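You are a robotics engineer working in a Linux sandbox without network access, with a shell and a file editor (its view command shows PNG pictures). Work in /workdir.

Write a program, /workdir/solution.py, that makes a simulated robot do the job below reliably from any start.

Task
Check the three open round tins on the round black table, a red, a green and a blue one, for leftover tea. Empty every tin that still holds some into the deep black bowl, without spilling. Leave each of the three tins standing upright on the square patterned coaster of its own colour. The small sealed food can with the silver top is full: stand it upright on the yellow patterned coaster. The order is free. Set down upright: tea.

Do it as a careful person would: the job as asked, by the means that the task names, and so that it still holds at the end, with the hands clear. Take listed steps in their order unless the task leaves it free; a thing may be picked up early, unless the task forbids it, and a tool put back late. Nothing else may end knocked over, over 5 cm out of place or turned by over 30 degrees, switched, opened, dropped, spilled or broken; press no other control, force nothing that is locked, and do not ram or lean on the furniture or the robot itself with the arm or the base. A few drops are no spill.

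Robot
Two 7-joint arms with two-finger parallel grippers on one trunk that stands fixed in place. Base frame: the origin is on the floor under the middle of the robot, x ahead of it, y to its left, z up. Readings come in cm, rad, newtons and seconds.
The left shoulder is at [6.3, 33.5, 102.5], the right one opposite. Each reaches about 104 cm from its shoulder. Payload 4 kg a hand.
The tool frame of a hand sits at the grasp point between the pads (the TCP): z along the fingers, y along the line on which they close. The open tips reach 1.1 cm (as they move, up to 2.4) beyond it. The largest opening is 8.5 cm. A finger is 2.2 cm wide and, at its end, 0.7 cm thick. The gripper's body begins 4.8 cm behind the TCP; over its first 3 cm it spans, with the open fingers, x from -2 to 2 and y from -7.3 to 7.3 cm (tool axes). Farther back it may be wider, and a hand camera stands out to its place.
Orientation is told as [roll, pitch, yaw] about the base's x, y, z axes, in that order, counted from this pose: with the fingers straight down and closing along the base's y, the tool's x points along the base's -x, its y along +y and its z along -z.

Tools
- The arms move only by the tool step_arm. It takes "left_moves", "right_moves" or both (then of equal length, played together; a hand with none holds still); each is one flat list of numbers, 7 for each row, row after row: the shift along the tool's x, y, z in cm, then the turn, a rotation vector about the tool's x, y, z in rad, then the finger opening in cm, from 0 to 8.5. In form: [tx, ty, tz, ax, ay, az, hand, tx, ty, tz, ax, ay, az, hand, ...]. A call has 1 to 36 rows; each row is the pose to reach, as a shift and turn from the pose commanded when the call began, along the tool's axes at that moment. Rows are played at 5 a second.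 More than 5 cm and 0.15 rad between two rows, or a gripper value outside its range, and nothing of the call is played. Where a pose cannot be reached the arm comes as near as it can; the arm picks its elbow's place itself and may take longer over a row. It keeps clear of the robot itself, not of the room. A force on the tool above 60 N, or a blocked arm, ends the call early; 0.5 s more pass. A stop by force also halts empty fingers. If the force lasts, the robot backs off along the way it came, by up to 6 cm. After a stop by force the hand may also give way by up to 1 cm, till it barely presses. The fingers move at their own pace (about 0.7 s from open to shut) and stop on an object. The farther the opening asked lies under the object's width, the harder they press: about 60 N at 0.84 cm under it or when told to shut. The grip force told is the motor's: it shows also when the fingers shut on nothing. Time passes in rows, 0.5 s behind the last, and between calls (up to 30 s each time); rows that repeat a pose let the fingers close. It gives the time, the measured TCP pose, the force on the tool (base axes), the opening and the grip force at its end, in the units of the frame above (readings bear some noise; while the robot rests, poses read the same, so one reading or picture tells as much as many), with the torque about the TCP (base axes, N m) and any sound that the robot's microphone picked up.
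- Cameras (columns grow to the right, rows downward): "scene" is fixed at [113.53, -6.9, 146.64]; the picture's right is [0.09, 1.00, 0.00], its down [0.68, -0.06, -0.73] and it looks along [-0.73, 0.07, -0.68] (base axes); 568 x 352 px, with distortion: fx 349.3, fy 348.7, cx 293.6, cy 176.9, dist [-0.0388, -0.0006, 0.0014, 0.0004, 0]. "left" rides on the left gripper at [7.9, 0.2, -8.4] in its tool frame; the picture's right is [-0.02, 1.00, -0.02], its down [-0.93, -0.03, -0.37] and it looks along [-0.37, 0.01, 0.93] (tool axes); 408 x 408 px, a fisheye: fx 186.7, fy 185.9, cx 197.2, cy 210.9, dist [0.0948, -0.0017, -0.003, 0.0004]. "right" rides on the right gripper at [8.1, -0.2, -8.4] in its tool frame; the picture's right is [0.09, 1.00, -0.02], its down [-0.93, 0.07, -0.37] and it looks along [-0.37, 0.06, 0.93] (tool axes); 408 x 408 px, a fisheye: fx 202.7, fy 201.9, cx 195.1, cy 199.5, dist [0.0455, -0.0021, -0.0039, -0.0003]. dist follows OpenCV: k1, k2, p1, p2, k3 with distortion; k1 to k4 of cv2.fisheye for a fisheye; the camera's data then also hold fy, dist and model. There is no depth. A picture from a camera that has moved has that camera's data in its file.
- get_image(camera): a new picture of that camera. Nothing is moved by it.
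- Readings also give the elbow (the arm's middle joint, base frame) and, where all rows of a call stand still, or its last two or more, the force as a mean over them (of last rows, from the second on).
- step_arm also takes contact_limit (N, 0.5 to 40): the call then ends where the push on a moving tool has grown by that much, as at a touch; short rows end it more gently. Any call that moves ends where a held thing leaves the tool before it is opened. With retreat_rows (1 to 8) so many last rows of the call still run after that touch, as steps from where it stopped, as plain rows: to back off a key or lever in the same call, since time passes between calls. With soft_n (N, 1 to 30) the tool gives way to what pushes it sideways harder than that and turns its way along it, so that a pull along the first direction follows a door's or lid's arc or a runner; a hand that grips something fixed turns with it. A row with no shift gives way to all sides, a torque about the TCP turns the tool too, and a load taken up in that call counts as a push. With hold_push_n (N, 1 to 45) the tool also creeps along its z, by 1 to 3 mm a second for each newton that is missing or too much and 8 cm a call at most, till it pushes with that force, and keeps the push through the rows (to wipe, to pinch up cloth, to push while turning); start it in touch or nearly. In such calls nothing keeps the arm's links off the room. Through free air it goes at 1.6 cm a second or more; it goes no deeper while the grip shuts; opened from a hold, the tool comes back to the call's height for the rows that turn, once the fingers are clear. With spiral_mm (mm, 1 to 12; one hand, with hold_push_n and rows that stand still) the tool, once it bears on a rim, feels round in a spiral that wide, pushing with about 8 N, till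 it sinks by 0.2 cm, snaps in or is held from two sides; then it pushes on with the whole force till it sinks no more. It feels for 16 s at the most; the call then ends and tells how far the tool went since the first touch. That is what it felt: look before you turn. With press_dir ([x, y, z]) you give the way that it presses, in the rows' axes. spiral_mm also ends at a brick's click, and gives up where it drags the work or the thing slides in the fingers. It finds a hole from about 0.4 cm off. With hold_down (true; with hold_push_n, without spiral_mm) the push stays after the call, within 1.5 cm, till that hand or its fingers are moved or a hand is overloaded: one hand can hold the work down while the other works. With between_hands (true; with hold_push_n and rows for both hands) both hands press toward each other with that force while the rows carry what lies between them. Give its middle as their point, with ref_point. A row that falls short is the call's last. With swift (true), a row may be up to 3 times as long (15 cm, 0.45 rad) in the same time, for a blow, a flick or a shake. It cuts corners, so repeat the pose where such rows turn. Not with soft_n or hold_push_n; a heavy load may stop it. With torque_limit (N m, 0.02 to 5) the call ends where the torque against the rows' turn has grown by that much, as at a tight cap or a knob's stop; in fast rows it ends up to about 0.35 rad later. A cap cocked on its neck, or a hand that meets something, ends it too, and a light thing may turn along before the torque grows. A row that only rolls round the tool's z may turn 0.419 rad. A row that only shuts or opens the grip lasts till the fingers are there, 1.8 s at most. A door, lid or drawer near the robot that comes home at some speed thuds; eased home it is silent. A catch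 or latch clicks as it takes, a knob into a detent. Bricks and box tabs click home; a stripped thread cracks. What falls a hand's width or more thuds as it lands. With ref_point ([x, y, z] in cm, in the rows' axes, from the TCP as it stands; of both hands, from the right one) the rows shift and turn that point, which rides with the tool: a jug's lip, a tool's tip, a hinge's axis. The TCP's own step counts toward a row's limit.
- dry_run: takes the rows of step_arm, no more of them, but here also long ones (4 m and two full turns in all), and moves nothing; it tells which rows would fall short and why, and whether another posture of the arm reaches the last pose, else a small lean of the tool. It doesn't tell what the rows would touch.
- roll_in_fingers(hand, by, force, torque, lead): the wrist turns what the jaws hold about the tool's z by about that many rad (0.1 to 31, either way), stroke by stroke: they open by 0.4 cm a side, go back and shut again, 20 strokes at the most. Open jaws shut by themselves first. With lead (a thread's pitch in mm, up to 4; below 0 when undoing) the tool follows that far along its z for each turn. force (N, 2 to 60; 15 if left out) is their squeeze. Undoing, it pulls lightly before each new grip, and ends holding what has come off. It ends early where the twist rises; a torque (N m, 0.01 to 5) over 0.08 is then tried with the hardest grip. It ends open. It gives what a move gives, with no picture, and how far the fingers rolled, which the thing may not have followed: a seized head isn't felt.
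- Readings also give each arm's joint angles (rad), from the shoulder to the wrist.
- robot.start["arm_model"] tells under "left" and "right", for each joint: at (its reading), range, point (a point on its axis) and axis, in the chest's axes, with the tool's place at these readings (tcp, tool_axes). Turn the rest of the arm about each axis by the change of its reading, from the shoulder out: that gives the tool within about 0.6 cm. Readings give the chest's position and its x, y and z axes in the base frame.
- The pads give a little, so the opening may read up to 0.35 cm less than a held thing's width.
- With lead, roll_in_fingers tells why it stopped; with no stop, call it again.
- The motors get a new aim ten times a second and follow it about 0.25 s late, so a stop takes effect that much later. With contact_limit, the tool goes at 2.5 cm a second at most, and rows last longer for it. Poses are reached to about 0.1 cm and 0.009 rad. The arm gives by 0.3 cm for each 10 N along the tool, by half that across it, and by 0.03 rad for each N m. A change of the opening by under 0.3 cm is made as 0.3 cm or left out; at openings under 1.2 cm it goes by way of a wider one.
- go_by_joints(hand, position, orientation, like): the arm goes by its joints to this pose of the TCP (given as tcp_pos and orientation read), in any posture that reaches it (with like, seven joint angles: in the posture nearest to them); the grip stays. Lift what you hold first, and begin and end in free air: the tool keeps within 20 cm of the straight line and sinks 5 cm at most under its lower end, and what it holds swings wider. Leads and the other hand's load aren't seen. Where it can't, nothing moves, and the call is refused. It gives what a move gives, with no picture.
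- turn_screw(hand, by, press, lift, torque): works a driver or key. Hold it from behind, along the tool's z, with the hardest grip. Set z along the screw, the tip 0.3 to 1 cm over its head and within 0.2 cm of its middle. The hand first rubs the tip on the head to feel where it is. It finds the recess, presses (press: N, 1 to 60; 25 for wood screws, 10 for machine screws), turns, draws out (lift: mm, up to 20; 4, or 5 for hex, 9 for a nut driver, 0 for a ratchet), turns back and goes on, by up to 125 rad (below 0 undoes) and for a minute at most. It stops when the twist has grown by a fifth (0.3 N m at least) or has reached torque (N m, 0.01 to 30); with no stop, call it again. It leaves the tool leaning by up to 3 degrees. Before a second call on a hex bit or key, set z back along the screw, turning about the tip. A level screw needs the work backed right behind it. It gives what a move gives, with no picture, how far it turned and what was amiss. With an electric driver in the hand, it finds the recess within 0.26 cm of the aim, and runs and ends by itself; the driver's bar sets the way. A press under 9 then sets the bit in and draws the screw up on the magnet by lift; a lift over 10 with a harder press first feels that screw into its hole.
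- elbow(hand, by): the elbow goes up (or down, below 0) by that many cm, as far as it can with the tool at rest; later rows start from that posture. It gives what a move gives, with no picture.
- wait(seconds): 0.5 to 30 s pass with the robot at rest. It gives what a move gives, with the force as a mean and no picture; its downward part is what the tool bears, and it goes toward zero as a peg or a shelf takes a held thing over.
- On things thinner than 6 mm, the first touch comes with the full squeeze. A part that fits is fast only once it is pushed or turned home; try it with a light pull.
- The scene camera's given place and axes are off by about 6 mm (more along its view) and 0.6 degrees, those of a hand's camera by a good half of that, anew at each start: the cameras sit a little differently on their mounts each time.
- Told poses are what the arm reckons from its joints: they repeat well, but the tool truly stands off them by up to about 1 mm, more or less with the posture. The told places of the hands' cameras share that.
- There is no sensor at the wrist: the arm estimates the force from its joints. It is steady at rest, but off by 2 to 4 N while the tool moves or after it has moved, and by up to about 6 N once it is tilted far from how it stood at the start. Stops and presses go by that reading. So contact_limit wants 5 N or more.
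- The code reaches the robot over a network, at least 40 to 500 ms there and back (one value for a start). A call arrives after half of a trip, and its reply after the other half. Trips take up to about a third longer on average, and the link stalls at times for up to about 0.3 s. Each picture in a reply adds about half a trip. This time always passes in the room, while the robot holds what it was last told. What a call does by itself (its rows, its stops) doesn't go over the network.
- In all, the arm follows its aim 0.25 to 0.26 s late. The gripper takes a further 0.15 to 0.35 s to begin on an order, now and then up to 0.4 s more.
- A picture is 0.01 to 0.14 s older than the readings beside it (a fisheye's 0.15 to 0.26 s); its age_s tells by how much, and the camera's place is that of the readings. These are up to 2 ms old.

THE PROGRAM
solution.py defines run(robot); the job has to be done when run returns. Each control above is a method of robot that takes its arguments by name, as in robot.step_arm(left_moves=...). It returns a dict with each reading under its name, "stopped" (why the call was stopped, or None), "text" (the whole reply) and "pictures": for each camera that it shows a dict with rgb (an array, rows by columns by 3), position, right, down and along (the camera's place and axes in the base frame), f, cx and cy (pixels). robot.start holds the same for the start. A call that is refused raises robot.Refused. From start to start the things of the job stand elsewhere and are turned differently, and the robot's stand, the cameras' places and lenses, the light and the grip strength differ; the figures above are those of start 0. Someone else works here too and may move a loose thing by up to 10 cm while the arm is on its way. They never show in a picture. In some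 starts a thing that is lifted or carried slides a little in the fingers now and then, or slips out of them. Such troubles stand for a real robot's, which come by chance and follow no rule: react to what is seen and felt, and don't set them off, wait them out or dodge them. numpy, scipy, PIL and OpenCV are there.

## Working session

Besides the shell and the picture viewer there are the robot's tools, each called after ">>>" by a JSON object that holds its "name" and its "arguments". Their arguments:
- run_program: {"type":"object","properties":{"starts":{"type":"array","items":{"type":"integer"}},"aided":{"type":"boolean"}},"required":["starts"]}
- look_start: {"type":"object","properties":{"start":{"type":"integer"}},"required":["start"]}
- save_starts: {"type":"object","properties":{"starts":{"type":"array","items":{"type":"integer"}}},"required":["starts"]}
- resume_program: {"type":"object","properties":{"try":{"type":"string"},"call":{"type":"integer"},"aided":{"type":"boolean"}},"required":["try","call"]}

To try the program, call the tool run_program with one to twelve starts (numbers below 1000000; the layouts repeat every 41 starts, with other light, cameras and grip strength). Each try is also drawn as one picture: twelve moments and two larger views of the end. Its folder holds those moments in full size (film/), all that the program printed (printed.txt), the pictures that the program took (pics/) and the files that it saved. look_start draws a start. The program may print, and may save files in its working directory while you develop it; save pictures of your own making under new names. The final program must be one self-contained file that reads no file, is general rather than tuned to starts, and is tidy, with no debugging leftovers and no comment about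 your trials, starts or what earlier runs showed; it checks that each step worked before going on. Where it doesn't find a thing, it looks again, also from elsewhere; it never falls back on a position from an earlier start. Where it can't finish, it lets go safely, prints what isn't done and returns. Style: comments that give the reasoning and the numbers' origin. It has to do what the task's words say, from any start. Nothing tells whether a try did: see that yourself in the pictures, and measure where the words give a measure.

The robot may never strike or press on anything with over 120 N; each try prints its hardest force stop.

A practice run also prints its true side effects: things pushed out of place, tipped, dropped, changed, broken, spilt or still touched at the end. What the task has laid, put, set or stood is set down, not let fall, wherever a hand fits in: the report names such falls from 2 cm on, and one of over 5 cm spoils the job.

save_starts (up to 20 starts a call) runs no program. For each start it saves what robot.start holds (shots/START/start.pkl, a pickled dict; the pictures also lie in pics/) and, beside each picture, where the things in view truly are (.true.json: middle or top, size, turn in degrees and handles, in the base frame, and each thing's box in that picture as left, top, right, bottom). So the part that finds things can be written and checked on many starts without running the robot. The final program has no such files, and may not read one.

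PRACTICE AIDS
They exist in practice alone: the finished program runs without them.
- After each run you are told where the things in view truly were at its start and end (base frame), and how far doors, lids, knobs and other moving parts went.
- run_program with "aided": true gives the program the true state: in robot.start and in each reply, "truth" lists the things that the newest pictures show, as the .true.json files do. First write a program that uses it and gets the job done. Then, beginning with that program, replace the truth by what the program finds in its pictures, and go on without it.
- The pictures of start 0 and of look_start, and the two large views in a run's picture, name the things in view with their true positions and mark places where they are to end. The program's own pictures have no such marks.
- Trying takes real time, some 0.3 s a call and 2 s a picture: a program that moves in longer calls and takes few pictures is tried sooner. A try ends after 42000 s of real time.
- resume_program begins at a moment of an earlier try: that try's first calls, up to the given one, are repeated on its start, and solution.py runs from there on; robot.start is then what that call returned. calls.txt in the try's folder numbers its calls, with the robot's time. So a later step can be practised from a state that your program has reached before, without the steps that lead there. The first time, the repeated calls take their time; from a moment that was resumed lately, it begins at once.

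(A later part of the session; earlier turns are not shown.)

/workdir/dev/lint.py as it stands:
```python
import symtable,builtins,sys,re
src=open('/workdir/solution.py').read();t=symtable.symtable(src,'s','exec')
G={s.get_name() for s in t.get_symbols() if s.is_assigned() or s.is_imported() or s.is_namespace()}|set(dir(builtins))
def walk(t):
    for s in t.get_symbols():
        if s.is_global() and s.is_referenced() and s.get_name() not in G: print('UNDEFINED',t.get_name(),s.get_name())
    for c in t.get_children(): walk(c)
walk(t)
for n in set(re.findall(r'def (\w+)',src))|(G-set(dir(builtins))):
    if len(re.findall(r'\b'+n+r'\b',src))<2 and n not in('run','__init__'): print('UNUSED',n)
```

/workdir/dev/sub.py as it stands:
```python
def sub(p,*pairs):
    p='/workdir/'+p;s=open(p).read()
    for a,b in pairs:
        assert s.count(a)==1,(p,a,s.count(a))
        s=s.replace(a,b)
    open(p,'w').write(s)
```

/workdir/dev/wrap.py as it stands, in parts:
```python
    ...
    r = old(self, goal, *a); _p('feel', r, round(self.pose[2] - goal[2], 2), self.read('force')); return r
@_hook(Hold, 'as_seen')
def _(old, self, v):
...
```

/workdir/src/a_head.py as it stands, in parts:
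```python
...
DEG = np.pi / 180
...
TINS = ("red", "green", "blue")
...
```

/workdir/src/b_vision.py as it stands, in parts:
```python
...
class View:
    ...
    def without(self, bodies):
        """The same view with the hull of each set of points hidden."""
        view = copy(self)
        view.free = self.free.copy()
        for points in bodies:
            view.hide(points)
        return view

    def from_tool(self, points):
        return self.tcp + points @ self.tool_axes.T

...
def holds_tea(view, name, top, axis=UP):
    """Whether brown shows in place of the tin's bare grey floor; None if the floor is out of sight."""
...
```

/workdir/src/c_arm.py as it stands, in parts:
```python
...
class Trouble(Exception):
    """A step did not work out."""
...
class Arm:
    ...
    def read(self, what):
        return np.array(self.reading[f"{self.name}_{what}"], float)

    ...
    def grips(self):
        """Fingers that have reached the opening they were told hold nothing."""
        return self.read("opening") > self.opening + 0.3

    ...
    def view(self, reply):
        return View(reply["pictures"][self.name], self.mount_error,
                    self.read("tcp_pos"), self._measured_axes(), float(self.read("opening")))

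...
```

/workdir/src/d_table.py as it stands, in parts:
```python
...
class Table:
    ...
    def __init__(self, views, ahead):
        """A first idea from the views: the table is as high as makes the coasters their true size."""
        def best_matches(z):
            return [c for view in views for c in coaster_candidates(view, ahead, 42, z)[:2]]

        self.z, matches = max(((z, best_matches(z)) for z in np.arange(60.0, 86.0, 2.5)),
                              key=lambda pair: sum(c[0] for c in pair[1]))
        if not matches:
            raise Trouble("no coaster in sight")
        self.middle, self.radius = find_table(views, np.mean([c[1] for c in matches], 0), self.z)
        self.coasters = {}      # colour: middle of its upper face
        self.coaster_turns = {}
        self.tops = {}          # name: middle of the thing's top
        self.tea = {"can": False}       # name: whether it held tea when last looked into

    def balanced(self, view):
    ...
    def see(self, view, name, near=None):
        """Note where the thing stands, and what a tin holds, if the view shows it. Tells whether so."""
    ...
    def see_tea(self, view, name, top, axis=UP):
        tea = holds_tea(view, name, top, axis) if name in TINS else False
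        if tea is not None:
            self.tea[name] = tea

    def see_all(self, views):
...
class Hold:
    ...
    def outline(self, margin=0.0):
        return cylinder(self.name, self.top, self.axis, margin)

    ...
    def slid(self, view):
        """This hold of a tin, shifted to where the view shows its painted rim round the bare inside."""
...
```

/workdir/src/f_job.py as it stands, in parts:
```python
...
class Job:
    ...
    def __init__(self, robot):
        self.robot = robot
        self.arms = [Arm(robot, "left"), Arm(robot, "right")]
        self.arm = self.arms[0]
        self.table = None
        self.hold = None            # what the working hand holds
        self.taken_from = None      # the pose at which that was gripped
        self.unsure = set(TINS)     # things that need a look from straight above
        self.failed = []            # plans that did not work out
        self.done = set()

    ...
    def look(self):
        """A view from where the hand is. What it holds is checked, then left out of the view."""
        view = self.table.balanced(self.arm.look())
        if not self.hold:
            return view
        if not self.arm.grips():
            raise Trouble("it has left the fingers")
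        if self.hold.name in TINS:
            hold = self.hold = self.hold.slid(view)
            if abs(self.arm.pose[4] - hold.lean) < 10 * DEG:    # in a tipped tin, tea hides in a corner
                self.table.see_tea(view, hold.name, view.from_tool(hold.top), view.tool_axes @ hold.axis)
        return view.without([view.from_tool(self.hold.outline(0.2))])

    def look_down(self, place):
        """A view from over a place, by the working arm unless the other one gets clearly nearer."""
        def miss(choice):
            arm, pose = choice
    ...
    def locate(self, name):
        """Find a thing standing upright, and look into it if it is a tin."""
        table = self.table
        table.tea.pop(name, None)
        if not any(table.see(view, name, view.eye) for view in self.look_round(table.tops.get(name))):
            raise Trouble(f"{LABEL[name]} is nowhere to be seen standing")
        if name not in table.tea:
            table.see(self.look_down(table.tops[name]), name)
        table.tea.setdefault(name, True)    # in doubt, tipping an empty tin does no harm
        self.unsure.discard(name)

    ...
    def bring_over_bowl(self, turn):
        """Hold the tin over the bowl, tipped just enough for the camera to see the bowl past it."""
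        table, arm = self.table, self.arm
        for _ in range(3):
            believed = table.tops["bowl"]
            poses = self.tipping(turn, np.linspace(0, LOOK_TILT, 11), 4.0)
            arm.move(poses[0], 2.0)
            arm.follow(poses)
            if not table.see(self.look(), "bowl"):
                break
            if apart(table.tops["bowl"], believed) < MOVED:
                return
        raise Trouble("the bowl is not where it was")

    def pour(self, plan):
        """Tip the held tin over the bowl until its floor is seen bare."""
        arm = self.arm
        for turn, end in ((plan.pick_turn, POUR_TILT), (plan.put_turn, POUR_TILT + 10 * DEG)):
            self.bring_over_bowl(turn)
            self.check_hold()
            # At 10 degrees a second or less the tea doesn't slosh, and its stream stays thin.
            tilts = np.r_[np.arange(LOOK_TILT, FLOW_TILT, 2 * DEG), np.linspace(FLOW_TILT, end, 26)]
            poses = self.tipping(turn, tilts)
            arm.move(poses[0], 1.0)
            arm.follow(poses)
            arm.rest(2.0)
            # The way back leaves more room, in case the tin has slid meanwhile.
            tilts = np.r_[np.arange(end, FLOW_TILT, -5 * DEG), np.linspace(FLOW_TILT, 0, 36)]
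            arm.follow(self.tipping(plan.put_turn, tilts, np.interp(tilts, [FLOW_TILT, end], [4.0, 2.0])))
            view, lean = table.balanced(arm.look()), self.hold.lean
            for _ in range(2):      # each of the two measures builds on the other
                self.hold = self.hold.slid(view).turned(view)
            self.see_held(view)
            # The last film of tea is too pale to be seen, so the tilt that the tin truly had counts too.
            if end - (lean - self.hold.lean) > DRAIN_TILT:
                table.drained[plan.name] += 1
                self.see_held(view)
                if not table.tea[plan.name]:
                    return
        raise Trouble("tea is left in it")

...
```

```bash
cd /workdir && cat src/c_arm.py src/e_plan.py; cat dev/sum.py; cat build.sh; cat dev/sub.py
```

```text
# ------------------------------------------------------------------------------- the arms
#
# A pose is [x, y, z, heading, lean]. The line on which the fingers close is always level; the
# fingers lean from straight down toward the heading, and the camera rides on that side.

class Trouble(Exception):
    """A step did not work out."""


def tool_axes(pose):
    """The tool's x, y and z axes as columns, for one pose or an array of them."""
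    ahead, lean = unit(pose[..., 3]), pose[..., 4, None]
    x = ahead * np.cos(lean) + UP * np.sin(lean)
    z = ahead * np.sin(lean) - UP * np.cos(lean)
    return np.stack([x, np.cross(z, x), z], -1)


def at_height(pose, z):
    return np.r_[pose[:2], z, pose[3:]]


def line(start, goal, pace=4.5):
    """Rows from one pose to another that ease in and out, at up to pace cm (and 0.14 rad) a row."""
    change = goal - start
    rows = max(np.linalg.norm(change[:3]) / pace, np.linalg.norm(change[3:]) / 0.14)
    steps = np.convolve(np.ones(int(rows) + 1), np.ones(4))
    return start + np.outer(np.cumsum(steps) / steps.sum(), change)


def hand_outline():
    """Points of the open hand in the tool frame: by its data sheet and from side views of it."""
    half = [((-1.1, 1.1), (4.2, 5.2), (-2.4, 1.5)),         # finger
            ((-1.4, 1.4), (4.2, 6.8), (-4.8, -2.4)),        # knuckle
            ((-2.0, 2.0), (0.0, 7.3), (-8.3, -4.8)),        # linkage
            ((-3.8, 3.8), (0.0, 3.8), (-20.0, -8.3)),       # body
            ((-5.6, -3.8), (0.0, 1.6), (-11.5, -7.7)),      # box at the back
            ((6.8, 10.2), (0.0, 1.6), (-11.5, -8.2)),       # camera
            ((3.8, 7.6), (0.0, 4.7), (-16.5, -12.8))]       # housing behind the camera
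    points = np.vstack([box_points(box, 1.6) for box in half])
    return np.vstack([points, points * [1, -1, 1]])


HAND = hand_outline()
CAMERA_IN_TOOL = np.array([8.0, 0.0, -8.4])
ZERO_AXES = np.diag([-1.0, 1.0, -1.0])      # the tool's axes at orientation [0, 0, 0]
OPEN = 8.5
MOST_ROWS = 36


class Arm:
    """One arm: keeps track of its commanded pose and turns poses into rows of step_arm."""

    def __init__(self, robot, name):
        self.robot, self.name = robot, name
        self.inward = 1.0 if name == "right" else -1.0      # sign of headings toward the other arm
        self.reading = robot.start
        self.model = robot.start["arm_model"][name]
        joints = np.array(self.model["point"])
        self.shoulder = joints[1] + robot.start["chest position"]
        self.upper_arm = np.linalg.norm(joints[3] - joints[1])
        self.forearm = np.linalg.norm(joints[5] - joints[3])
        self.hand_length = np.linalg.norm(self.model["tcp"] - joints[5])
        # High over its own side, where neither the other arm nor the view of the table meets it.
        self.parking = np.r_[self.shoulder + [62, 4 * self.inward, 38], 4 * DEG * self.inward, 55 * DEG]
        self.left_bound = abs(self.shoulder[1]) + 4     # the robot's own width is known to be free
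        self.mount_error = np.zeros(6)
        self.opening = OPEN
        self.pose = None
        self._take_measured_pose()

    def read(self, what):
        return np.array(self.reading[f"{self.name}_{what}"], float)

    def _measured_axes(self):
        return Rotation.from_euler("xyz", self.read("orientation")).as_matrix() @ ZERO_AXES

    def _take_measured_pose(self):
        tcp, self.axes = self.read("tcp_pos"), self._measured_axes()
        heading = np.arctan2(self.axes[0, 1], -self.axes[1, 1])
        lean = np.arctan2(self.axes[2, 0], -self.axes[2, 2])
        # The last joint turns half a turn either way from where the camera faces away from the shoulder.
        outward = np.arctan2(*(tcp - self.shoulder)[1::-1])
        self.pose = np.r_[tcp, outward + (heading - outward + np.pi) % (2 * np.pi) - np.pi, lean]

    def posture(self, poses):
        """The joint angles that reach poses with the elbow up, as near as the links allow."""
        axes = tool_axes(poses)
        fingers = axes[..., 2]
        wrist = poses[..., :3] - self.hand_length * fingers - self.shoulder
        span, bearing = np.linalg.norm(wrist, axis=-1), np.arctan2(wrist[..., 1], wrist[..., 0])
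        rise, out = np.arcsin(wrist[..., 2] / span), unit(bearing)
        upper, fore = (np.arccos(((a * a + span * span - b * b) / (2 * a * span)).clip(-1, 1))
                       for a, b in ((self.upper_arm, self.forearm), (self.forearm, self.upper_arm)))
        slope = (rise - fore)[..., None]
        forearm = out * np.cos(slope) + UP * np.sin(slope)
        under = out * np.sin(slope) - UP * np.cos(slope)
        swing = np.arctan2((np.cross(out, UP) * fingers).sum(-1), (under * fingers).sum(-1))
        bend = np.arccos((forearm * fingers).sum(-1).clip(-1, 1))
        roll = np.arctan2((forearm * axes[..., 1]).sum(-1), (forearm * axes[..., 0]).sum(-1))
        return np.stack([self.inward * bearing, np.pi / 2 - rise - upper, 0 * span, upper + fore,
                         self.inward * swing, bend, self.inward * roll], -1)

    def strain(self, poses):
        """How awkward poses are: 0 is easy, and 1 is close to a joint's end or a singularity."""
        _, shoulder, _, elbow, swing, bend, roll = np.moveaxis(self.posture(poses), -1, 0)
        # (angle, where it starts to be awkward, where it ends)
        limits = [(shoulder, 0.3, 0.0), (elbow, 0.9, 0.4), (elbow, 2.1, 2.45), (bend, 1.7, 2.0),
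                  (bend, 0.4, -0.1), (np.abs(swing), 1.3, 2.6), (np.abs(roll), 2.0, 2.8)]
        return np.max([((angle - easy) / (end - easy)).clip(0) for angle, easy, end in limits], 0)

    def _links(self, angles):
        """TCP, tool axes, and the joints' points and axes at these joint angles."""
        turn, shift = np.eye(3), np.array(self.robot.start["chest position"])
        points, axes = [], []
        for point, axis, angle in zip(np.array(self.model["point"]), np.array(self.model["axis"]),
                                      angles - self.model["at"]):
            points.append(turn @ point + shift)
            axes.append(turn @ axis)
            step = cv2.Rodrigues(axis * angle)[0]
            turn, shift = turn @ step, shift + turn @ (point - step @ point)
        return (turn @ self.model["tcp"] + shift, turn @ np.transpose(self.model["tool_axes"]),
                np.array(points), np.array(axes))

    def rehearse(self, angles, poses):
        """Go through poses in thought, as the arm does: turning the joints as little as it can.

        Gives the angles at the end, how near a joint gets to its end, and how far left a joint gets.
        """
        low, high = np.transpose(self.model["range"])
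        slack, leftmost = np.inf, -np.inf
        for pose, aim in zip(poses, tool_axes(poses)):
            for _ in range(2):
                tcp, tool, points, axes = self._links(angles)
                jacobian = np.vstack([np.cross(axes, tcp - points).T / 100, axes.T])
                miss = np.r_[(pose[:3] - tcp) / 100, cv2.Rodrigues(aim @ tool.T)[0].ravel()]
                angles = angles + jacobian.T @ np.linalg.solve(jacobian @ jacobian.T + 1e-4 * np.eye(6), miss)
            slack = min(slack, *(angles - low), *(high - angles))
            leftmost = max(leftmost, points[3:, 1].max())
        return angles, slack, leftmost

    def _rows(self, poses):
        shifts = (poses[:, :3] - self.pose[:3]) @ self.axes
        turns = Rotation.from_matrix(self.axes.T @ tool_axes(poses)).as_rotvec()
        rows = np.c_[shifts, turns, np.full(len(poses), self.opening)]
        return {f"{self.name}_moves": rows.ravel().tolist()}

    def _off_the_wall(self, poses):
        now, later = (self.rehearse(self.read("joint angles"), part)[2] for part in (poses[:1], poses))
        return later < max(self.left_bound, now + 0.1)

    def _in_reach(self, poses):
        some = np.linspace(len(poses) - 1, 0, min(len(poses), MOST_ROWS)).astype(int)[::-1]
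        return "fall short" not in self.robot.dry_run(**self._rows(poses[some]))["text"]

    def _arrive(self, goal):
        """Note where a call that aimed at the goal has left the arm. Gives what went amiss, or None."""
        self.pose, self.axes = goal.copy(), tool_axes(goal)
        miss = np.linalg.norm(self.read("tcp_pos") - goal[:3])
        twist = Rotation.from_matrix(self.axes.T @ self._measured_axes()).magnitude()
        if self.reading["stopped"] or miss > 0.4 or twist > 0.03:     # well beyond the usual miss
            self._take_measured_pose()
        return self.reading["stopped"] or ("the arm fell short" if miss > 1.5 or twist > 0.1 else None)

    def play(self, poses, **options):
        """Go through the poses, one to a row. Gives why the arm stopped early, or None."""
        for first in range(0, len(poses), MOST_ROWS):
            part = poses[first:first + MOST_ROWS]
            self.reading = self.robot.step_arm(**self._rows(part), **options)
            stopped = self._arrive(part[-1])
            if stopped:
                return stopped
        return None

    def follow(self, poses):
        """Go through free air; any stop is trouble."""
        if not (self._off_the_wall(poses) and self._in_reach(poses)):
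            # The elbow swings out as the hand turns: set it up, if need be on the way again.
            self.reading = self.robot.elbow(hand=self.name, by=20)
            if not self._off_the_wall(poses) and len(poses) > 3:
                for half in np.array_split(poses, 2):
                    self.follow(half)
                return
            if not (self._off_the_wall(poses) and self._in_reach(poses)):
                raise Trouble(f"the {self.name} arm can't reach {np.round(poses[-1, :3])}")
        stopped = self.play(poses)
        if stopped:
            raise Trouble(stopped)

    def move(self, goal, pace=4.5):
        if np.abs(goal - self.pose).max() > 0.01:
            self.follow(line(self.pose, goal, pace))

    def feel(self, goal, pace, force):
        """Go toward the goal until the hand bears on something with this force. Tells whether it did."""
        poses = line(self.pose, goal, pace)
        if not self._in_reach(poses):
            raise Trouble(f"the {self.name} arm can't reach {np.round(goal[:3])}")
        stopped = self.play(poses, contact_limit=force)
        if stopped and "as much as was asked" not in stopped:
            raise Trouble(stopped)
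        return bool(stopped)

    def travel(self, goal):
        """Take the empty hand from one high pose to another, and end with the elbow up.

        Rows would let the elbow drift from trip to trip, so this goes by the joints if it can.
        """
        if np.abs(goal - self.pose).max() < 0.01:
            return
        orientation = Rotation.from_matrix(tool_axes(goal) @ ZERO_AXES).as_euler("xyz")
        try:
            self.reading = self.robot.go_by_joints(hand=self.name, position=goal[:3].tolist(),
                                                   orientation=orientation.tolist(),
                                                   like=self.posture(goal).tolist())
        except self.robot.Refused:
            self.move(goal)
            return
        stopped = self._arrive(goal)
        if stopped:
            raise Trouble(stopped)

    def set_opening(self, opening):
        self.opening = opening
        self.reading = self.robot.step_arm(**{f"{self.name}_moves": [0, 0, 0, 0, 0, 0, opening] * 2})

    def grips(self):
        """Fingers that have reached the opening they were told hold nothing."""
        return self.read("opening") > self.opening + 0.3

    def rest(self, seconds):
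        self.reading = self.robot.wait(seconds=seconds)

    def look(self):
        self.rest(0.5)      # a picture is up to 0.26 s old, and has to show the arm at rest
        return self.view(self.robot.get_image(camera=self.name))

    def view(self, reply):
        return View(reply["pictures"][self.name], self.mount_error,
                    self.read("tcp_pos"), self._measured_axes(), float(self.read("opening")))

    def vantage(self, target, z, heading, lean):
        """A pose at height z with the camera over the target, or as near as is easy to reach."""
        pose = np.r_[0, 0, z, heading, lean]
        pose[:2] = target[:2] - (tool_axes(pose) @ CAMERA_IN_TOOL)[:2]
        moves = np.array(sorted(range(-40, 41), key=abs))
        poses = pose + np.outer(moves, np.r_[unit(self.bearing(pose)), 0, 0])
        return poses[np.maximum(self.strain(poses), 0.7).argmin()]

    def bearing(self, place):
        return np.arctan2(place[1] - self.shoulder[1], place[0] - self.shoulder[0])


# ------------------------------------------------------------------------------- planning

TURNS = np.arange(-110, 111, 10) * DEG      # headings to try, from the bearing of the place
LOOK_TILT = 20 * DEG    # a tin would have to be within 1.4 cm of full to run over at this tilt
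FLOW_TILT = 70 * DEG    # where the last 2 cm of tea reach the lip
POUR_TILT = 115 * DEG   # a straight wall drains just past level
PEEK_LEAN = 5 * DEG     # at this lean the camera looks straight down, past whatever the hand holds
TOO_DEAR = 10.0


def penalty(share):
    """Cost of using up this share of a margin: mild below 1, prohibitive beyond."""
    return np.maximum(share, 0) ** 2 + TOO_DEAR * (share > 1)


def in_space(poses, points):
    """Points given in the tool frame, for each of the poses."""
    return poses[..., None, :3] + points @ np.swapaxes(tool_axes(poses), -1, -2)


def stances(table, arm, hold, top):
    """For each of TURNS, the pose that holds a thing standing with its top here, and its cost."""
    poses = np.array([hold.pose_for(top, arm.bearing(top) + turn) for turn in TURNS])
    room = table.clearance(in_space(poses, HAND), hold.name)
    tight = (3.0 - room) / 2.3      # 3 cm of room is plenty, 0.7 cm the least
    # The elbow swings out the way the wrist does, and on the left there may be a wall.
    wrist_y = poses[:, 1] - arm.hand_length * tool_axes(poses)[:, 1, 2]
    wide = (wrist_y - table.middle[1] - table.radius + 4) / 10
    return poses, penalty(tight) + penalty(arm.strain(poses)) + penalty(wide)


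def free_spots(table, arm, hold):
    """Poses that stand the held thing on bare table without turning it, the nearest first."""
    spots = [spot for spot in level_grid(table.middle, table.radius, 3.0, table.z).reshape(-1, 3)
             if apart(spot, table.middle) < table.radius - hold.radius - 1
             and all(apart(spot, middle) > 1.4 * COASTER_HALF + hold.radius for middle in table.coasters.values())]
    poses = [hold.pose_for(table.standing(hold.name, spot), arm.pose[3]) for spot in spots]
    return sorted((pose for pose in poses if arm.strain(pose) < 1
                   and table.clearance(in_space(pose, hold.with_hand()), hold.name) > 1),
                  key=lambda pose: apart(pose, arm.pose))


def tipping_poses(table, arm, hold, turn, tilts):
    """Poses that tip the held tin toward the camera's side, its lip 5 cm over the bowl's middle.

    Tipped that way the fingers stay out of the stream. The heading starts at turn from the arm's
    bearing and swings round, so that the wrist ends on the robot's side of the bowl, in reach.
    """
    bowl = table.tops["bowl"]
    headings = np.interp(tilts, [0, FLOW_TILT], [arm.bearing(bowl) + turn, arm.inward * 150 * DEG])
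    poses = np.c_[np.zeros((len(tilts), 3)), headings, hold.lean - tilts]
    # The stream carries on a little, so the lip stays short of the middle.
    lip = hold.top + hold.radius * hold.ahead
    poses[:, :3] = bowl - 1.5 * unit(headings) + 5 * UP - tool_axes(poses) @ lip
    return poses


def lowered(table, hold, poses, room=2.0):
    """The poses at the least heights that leave tin and hand that much room over all else."""
    points = in_space(poses, hold.with_hand())
    lifts = [np.where(np.linalg.norm(points[..., :2] - top[:2], axis=-1) < SIZE[name][0] + 1.5,
                      top[2] - points[..., 2], -np.inf).max(-1)
             for name, top in table.tops.items() if name != hold.name]
    return poses + np.outer(np.max(lifts, 0) + room, [0, 0, 1, 0, 0])


@dataclass
class Plan:
    """How a thing is to be taken to its coaster."""
    name: str
    pour: bool
    arm: Arm
    lean: float
    pick_turn: float
    put_turn: float

    def pick_pose(self, table):
        top = table.standing(self.name, table.tops[self.name])
        return Hold.planned(self.name, self.lean).pose_for(top, self.arm.bearing(top) + self.pick_turn)

    def put_pose(self, table, hold):
        top = table.goal(self.name)
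        return hold.pose_for(top, self.arm.bearing(top) + self.put_turn)

    def peek_pose(self, table, aside=(0, 0, 0)):
        top = table.goal(self.name)
        return self.arm.vantage(top + aside, table.z + CARRY + 1,
                                self.arm.bearing(top) + self.put_turn, PEEK_LEAN)

    def way_out(self, table):
        """The poses from over the thing's place to the end of the pour, if there is one."""
        start = table.high(self.pick_pose(table))
        if not self.pour:
            return start[None]
        tipping = tipping_poses(table, self.arm, Hold.planned(self.name, self.lean), self.pick_turn,
                                np.linspace(0, POUR_TILT, 36))
        return np.vstack([line(start, tipping[0]), tipping])

    def way_home(self, table):
        """The poses from there to the coaster."""
        hold = Hold.planned(self.name, self.lean)
        parts = [tipping_poses(table, self.arm, hold, self.put_turn, np.linspace(POUR_TILT, 0, 36))
                 if self.pour else self.way_out(table)]
        put = self.put_pose(table, hold)
        for pose in (self.peek_pose(table), table.high(put), put):
            parts.append(line(parts[-1][-1], pose))
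        return np.vstack(parts)


def sketch_plans(table, arm, name, pour):
    """(cost, plan) for every lean and pair of headings, judged with the elbow up all the way."""
    for lean in np.arange(20 if pour else 5, 41, 5) * DEG:
        hold = Hold.planned(name, lean)
        picks, pick_costs = stances(table, arm, hold, table.tops[name])
        puts, put_costs = stances(table, arm, hold, table.goal(name))
        if pour:
            ways = np.array([tipping_poses(table, arm, hold, turn, np.linspace(0, POUR_TILT, 24))
                             for turn in TURNS])
        else:
            ways = np.linspace(picks[:, None], puts[None], 9, axis=2)
            ways[..., 2] = table.z + CARRY
        way_costs = penalty(arm.strain(ways).max(-1)) + 0.02 * np.ptp(ways[..., 3], axis=-1)
        costs = np.add.outer(pick_costs, put_costs)
        costs += np.add.outer(way_costs, way_costs) if pour else way_costs
        # With more lean the camera sees into the tin, and the lip gets lower over the bowl.
        costs += (0.3 if pour else 0.05) * ((lean - 35 * DEG) / (15 * DEG)) ** 2
        for (i, j), cost in np.ndenumerate(costs):
            yield cost, Plan(name, pour, arm, lean, TURNS[i], TURNS[j])


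def choose_plan(table, arms, name, failed):
    """The best plan for a thing, preferably unlike the failed ones.

    The elbow drifts while the arm follows rows, so the best sketches are rehearsed joint by joint.
    """
    def dislike(plan):
        return sum(0.3 + 0.3 * (abs(plan.pick_turn - other.pick_turn) < 25 * DEG)
                   + 0.3 * (abs(plan.put_turn - other.put_turn) < 25 * DEG)
                   for other in failed if other.name == name and other.arm is plan.arm)

    def rehearsed(arm, angles, poses):
        angles, slack, leftmost = arm.rehearse(angles, poses)
        return angles, penalty((0.4 - slack) / 0.35) + penalty((leftmost - arm.left_bound + 3) / 3)

    sketches = sorted(((cost + dislike(plan), plan) for arm in arms
                       for cost, plan in sketch_plans(table, arm, name, table.tea[name])),
                      key=lambda pair: pair[0])
    best_cost, best, outward, budget = TOO_DEAR, None, {}, 200
    for cost, plan in sketches:
        if cost + 0.1 > best_cost or budget <= 0:
            break
        grasp = (plan.arm.name, plan.lean, plan.pick_turn)
        if grasp not in outward:
            way = plan.way_out(table)
            outward[grasp] = rehearsed(plan.arm, plan.arm.posture(way[0]), way)
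            budget -= 1
        angles, extra = outward[grasp]
        if cost + extra + 0.1 < best_cost:
            cost += extra + rehearsed(plan.arm, angles, plan.way_home(table))[1]
            budget -= 1
            if cost < best_cost:
                best_cost, best = cost, plan
    if best is None:
        raise Trouble("there is no room or reach to move it")
    best.info = (best_cost, sketches[0][0], budget)
    return best


import sys,re,os
for d in sys.argv[1:]:
    L=open(d+'/debug.txt').read().split('\n');print('==',d,L[-2][:70])
    for l in L:
        m=re.search(r'depth (\S+) ahead (\S+) .* mark (\S+) tilt (\S+)(?: true (\S+) err \[(.*)\])?',l)
        f=re.search(r'feel (\w+) (\S+)',l)
        c=re.search(r'cal z (\S+) (\S+) \[(\S+),',l)
        if re.search('!!|CALL|REFUSED|JUMP|UNCLEAR|Error',l) or (m and (abs(float(m[1])-2.6)>.45 or abs(float(m[2]))>.45 or float(m[3])<.7 or (m[5] and abs(float(m[4])-float(m[5]))>2))) \
           or (f and f[1]=='True' and abs(float(f[2])-1.5)>.45) or (c and (abs(float(c[1])-float(c[3]))>2.6 or abs(float(c[2])-float(c[3]))>.25)): print('  ',l[:150])
#!/bin/bash
cd /workdir; cat src/[a-z]_*.py > solution.py
for w in "$@"; do cat dev/$w.py >> solution.py; done
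python3 -c "import ast;ast.parse(open('solution.py').read())"
python3 dev/lint.py
def sub(p,*pairs):
    p='/workdir/'+p;s=open(p).read()
    for a,b in pairs:
        assert s.count(a)==1,(p,a,s.count(a))
        s=s.replace(a,b)
    open(p,'w').write(s)
```

```bash
cd /workdir && python3 - <<'EOF'
exec(open('dev/sub.py').read())
sub('src/f_job.py',
('''        if not self.hold:
            return view
        if not self.arm.grips():
            raise Trouble("it has left the fingers")
        if self.hold.name in TINS:
            hold = self.hold = self.hold.slid(view)
            if abs(self.arm.pose[4] - hold.lean) < 10 * DEG:    # in a tipped tin, tea hides in a corner
                self.table.see_tea(view, hold.name, view.from_tool(hold.top), view.tool_axes @ hold.axis)
        return view.without([view.from_tool(self.hold.outline(0.2))])
''','''        if not self.hold:
            return view
        self.see_held(view)
        return view.without([view.from_tool(self.hold.outline(0.2))])

    def see_held(self, view):
        if not self.arm.grips():
            raise Trouble("it has left the fingers")
        if self.hold.name in TINS:
            hold = self.hold = self.hold.slid(view)
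            if abs(self.arm.pose[4] - hold.lean) < 15 * DEG:    # in a tipped tin, tea hides in a corner
                self.table.see_tea(view, hold.name, view.from_tool(hold.top), view.tool_axes @ hold.axis)
'''),
('''        table.tea.pop(name, None)
''',''),
('''        arm = self.arm
        for turn, end in''','''        table, arm = self.table, self.arm
        for turn, end in'''),
('''            self.see_held(view)
            # The last film''','''            # The last film'''),
)
sub('src/e_plan.py',
('''POUR_TILT = 115 * DEG   # a straight wall drains just past level
''','''DRAIN_TILT = 100 * DEG  # a straight wall drains just past level
POUR_TILT = 115 * DEG   # allows for the tin turning in the fingers
'''))
sub('src/d_table.py',
('''        self.tea = {"can": False}       # name: whether it held tea when last looked into
''','''        self.tea = {"can": False}               # name: whether it holds tea, once looked into
        self.drained = dict.fromkeys(TINS, 0)   # name: how often it was tipped past level
'''),
('''        tea = holds_tea(view, name, top, axis) if name in TINS else False
        if tea is not None:
            self.tea[name] = tea
''','''        """Tea that was seen counts until the tin is drained; what outlasts two drainings is a stain."""
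        if name in TINS and (self.drained[name] or not self.tea.get(name)):
            tea = self.drained[name] < 2 and holds_tea(view, name, top, axis)
            if tea is not None:
                self.tea[name] = tea
'''))
sub('dev/wrap.py',("'as_seen'","'slid'"))
sub('dev/sum.py',("-1.5)>.45","-2.0)>.45"))
EOF
grep -n "table.tea\|\.tea" src/*.py; ./build.sh wrap
```

```text
src/d_table.py:24:        self.tea = {"can": False}               # name: whether it holds tea, once looked into
src/d_table.py:54:        if name in TINS and (self.drained[name] or not self.tea.get(name)):
src/d_table.py:57:                self.tea[name] = tea
src/e_plan.py:147:                       for cost, plan in sketch_plans(table, arm, name, table.tea[name])),
src/f_job.py:81:        if name not in table.tea:
src/f_job.py:83:        table.tea.setdefault(name, True)    # in doubt, tipping an empty tin does no harm
src/f_job.py:133:        if table.tea[name]:
src/f_job.py:151:            elif (table.tea[name] == plan.pour
src/f_job.py:176:        if table.tea[name] and not plan.pour:
src/f_job.py:219:                if not table.tea[plan.name]:
src/f_job.py:342:            full = name in TINS and (job.table is None or job.table.tea.get(name, True))
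UNUSED __getattr__
```

```bash
cd /workdir && python3 - <<'EOF'
exec(open('dev/sub.py').read())
sub('src/f_job.py',
('''        if name not in table.tea:
            table.see(self.look_down(table.tops[name]), name)
        table.tea.setdefault(name, True)    # in doubt, tipping an empty tin does no harm
''','''        if name in TINS and name not in table.tea:
            table.see(self.look_down(table.tops[name]), name)
            table.tea.setdefault(name, True)    # in doubt, tipping an empty tin does no harm
'''))
EOF
./build.sh wrap
```

```text
UNUSED __getattr__
```

>>> {"name": "run_program", "arguments": {"starts": [41], "aided": true}}

```text
start 41: the program ran to its end; ended at 345 s after 212 calls; force stops 0; side effects: none; picture: runs/011_start41/film.png
truly, at the start (base frame, cm): thyme tea caddy middle [61.8, -17.9, 77.6], turned 89.0 degrees; deep bowl middle [53.1, 1.4, 78.1], turned -137.0 degrees; carpet-pattern coaster middle [65.9, 16.0, 72.8], turned 111.0 degrees; green tea caddy middle [47.8, -17.6, 77.6], turned 89.0 degrees; carpet-pattern coaster middle [72.7, -7.8, 72.8], turned 107.0 degrees; black tea caddy middle [47.4, 17.4, 77.6], turned 89.0 degrees; carpet-pattern coaster middle [73.4, 5.4, 72.8], turned 92.0 degrees; can of vegetables middle [38.1, 5.6, 76.7], turned 42.0 degrees; carpet-pattern coaster middle [37.1, -7.6, 72.8], turned 92.0 degrees
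truly, at the end (base frame, cm): thyme tea caddy middle [66.1, 15.9, 78.1], turned -166.0 degrees; deep bowl middle [53.1, 1.4, 78.1], turned -137.0 degrees; carpet-pattern coaster middle [65.9, 16.0, 72.8], turned 111.0 degrees; green tea caddy middle [72.8, -7.9, 78.1], turned 102.0 degrees; carpet-pattern coaster middle [72.7, -7.8, 72.8], turned 107.0 degrees; black tea caddy middle [73.3, 5.6, 78.1], turned 149.0 degrees; carpet-pattern coaster middle [73.4, 5.4, 72.8], turned 92.0 degrees; can of vegetables middle [37.1, -7.6, 77.2], turned 34.0 degrees; carpet-pattern coaster middle [37.1, -7.6, 72.8], turned 93.0 degrees
truly, parts that move: sink cupboard left door turns from 0 (shut) to 100 (open) degrees: 0 at the start, 0 to 0 on the way, 0 at the end
```

```bash
cd /workdir && python3 dev/sum.py runs/011_*; grep -n "hold\|PLAN\|feel" runs/011_start41/debug.txt | cut -c1-170
```

```text
== runs/011_start41 c212 v39 t345 left elbow max rel 36.9 views 40
   c68 v18 t124 feel True 2.86 [ 0.2 -0.7 -1.5]
   c70 v18 t125 feel True 2.84 [ 1.  -0.8 -0.8]
   c143 v29 t238 hold green  depth 2.15 ahead -0.05 y -0.04 lean 35.0 mark 0.84 tilt 0.1 true 0 err [-0.1   0.05 -0.18]
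   c196 v37 t321 see green [ 0.37 -0.93 -0.46] jump 1.2 JUMP False
7:c49 v16 t99 PLAN can False left [20. 50. 60.]
8:c53 v16 t105 feel False 0.0 [-0.6 -0.7  2. ]
9:c68 v18 t124 feel True 2.86 [ 0.2 -0.7 -1.5]
10:c70 v18 t125 feel True 2.84 [ 1.  -0.8 -0.8]
15:c84 v21 t149 PLAN blue False right [ 35. -60.  20.]
16:c88 v21 t154 feel False 0.0 [ 1.6  1.3 -1.3]
17:c93 v22 t159 hold blue  depth 2.38 ahead -0.04 y 0.15 lean 35.0 mark 0.99 tilt 0.4 true 0 err [-0.12 -0.14 -0.25]
18:c97 v23 t164 hold blue  depth 2.51 ahead -0.12 y 0.22 lean 35.0 mark 0.91 tilt 29.8 true 30 err [ 0.04 -0.25  0.  ]
19:c103 v23 t174 feel True 1.99 [ 0.   1.2 -1.2]
24:c117 v26 t194 PLAN green True left [35. 50. 40.]
25:c121 v26 t199 feel False 0.0 [-0.3  0.4 -0.4]
26:c126 v27 t204 hold green  depth 2.63 ahead 0.04 y -0.07 lean 35.0 mark 0.89 tilt 0.1 true 0 err [-0.09  0.1  -0.07]
27:c132 v28 t211 hold green  depth 2.26 ahead -0.04 y -0.08 lean 35.0 mark 0.89 tilt 20.0 true 20 err [-0.08  0.13  0.02]
29:c143 v29 t238 hold green  depth 2.15 ahead -0.05 y -0.04 lean 35.0 mark 0.84 tilt 0.1 true 0 err [-0.1   0.05 -0.18]
30:c143 v29 t238 hold green  depth 2.17 ahead -0.02 y -0.05 lean 34.5 mark 0.84 tilt 0.4 true 0 err [-0.04  0.08 -0.16]
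31:c143 v29 t238 hold green  depth 2.20 ahead -0.09 y -0.01 lean 34.5 mark 0.84 tilt 0.4 true 0 err [-0.11  0.03 -0.13]
32:c147 v30 t243 hold green  depth 2.16 ahead 0.05 y -0.03 lean 34.5 mark 0.78 tilt 29.2 true 29 err [-0.08 -0.01 -0.02]
33:c153 v30 t254 feel True 1.96 [-0.4 -0.3  1. ]
38:c166 v33 t271 PLAN red True left [ 30. -50.  30.]
39:c170 v33 t276 feel False 0.0 [ 0.9  0.7 -0.5]
40:c175 v34 t281 hold red  depth 2.72 ahead 0.10 y -0.04 lean 30.0 mark 1.00 tilt 0.1 true 0 err [0.03 0.03 0.02]
41:c181 v35 t289 hold red  depth 2.70 ahead 0.09 y -0.05 lean 30.0 mark 0.99 tilt 20.2 true 20 err [0.06 0.04 0.07]
42:c192 v36 t317 hold red  depth 2.76 ahead 0.16 y -0.04 lean 30.0 mark 0.98 tilt 0.2 true 0 err [-0.11  0.03 -0.04]
43:c192 v36 t317 hold red  depth 2.73 ahead 0.08 y -0.05 lean 29.5 mark 0.98 tilt 0.3 true 0 err [-0.17  0.05 -0.07]
44:c192 v36 t317 hold red  depth 2.79 ahead 0.14 y -0.06 lean 29.0 mark 0.98 tilt 0.8 true 0 err [-0.08  0.06 -0.01]
45:c196 v37 t321 hold red  depth 2.72 ahead 0.07 y -0.02 lean 29.0 mark 0.96 tilt 24.0 true 25 err [-0.12 -0.02  0.  ]
47:c202 v37 t332 feel True 2.34 [-0.4 -0.1  0.2]
```

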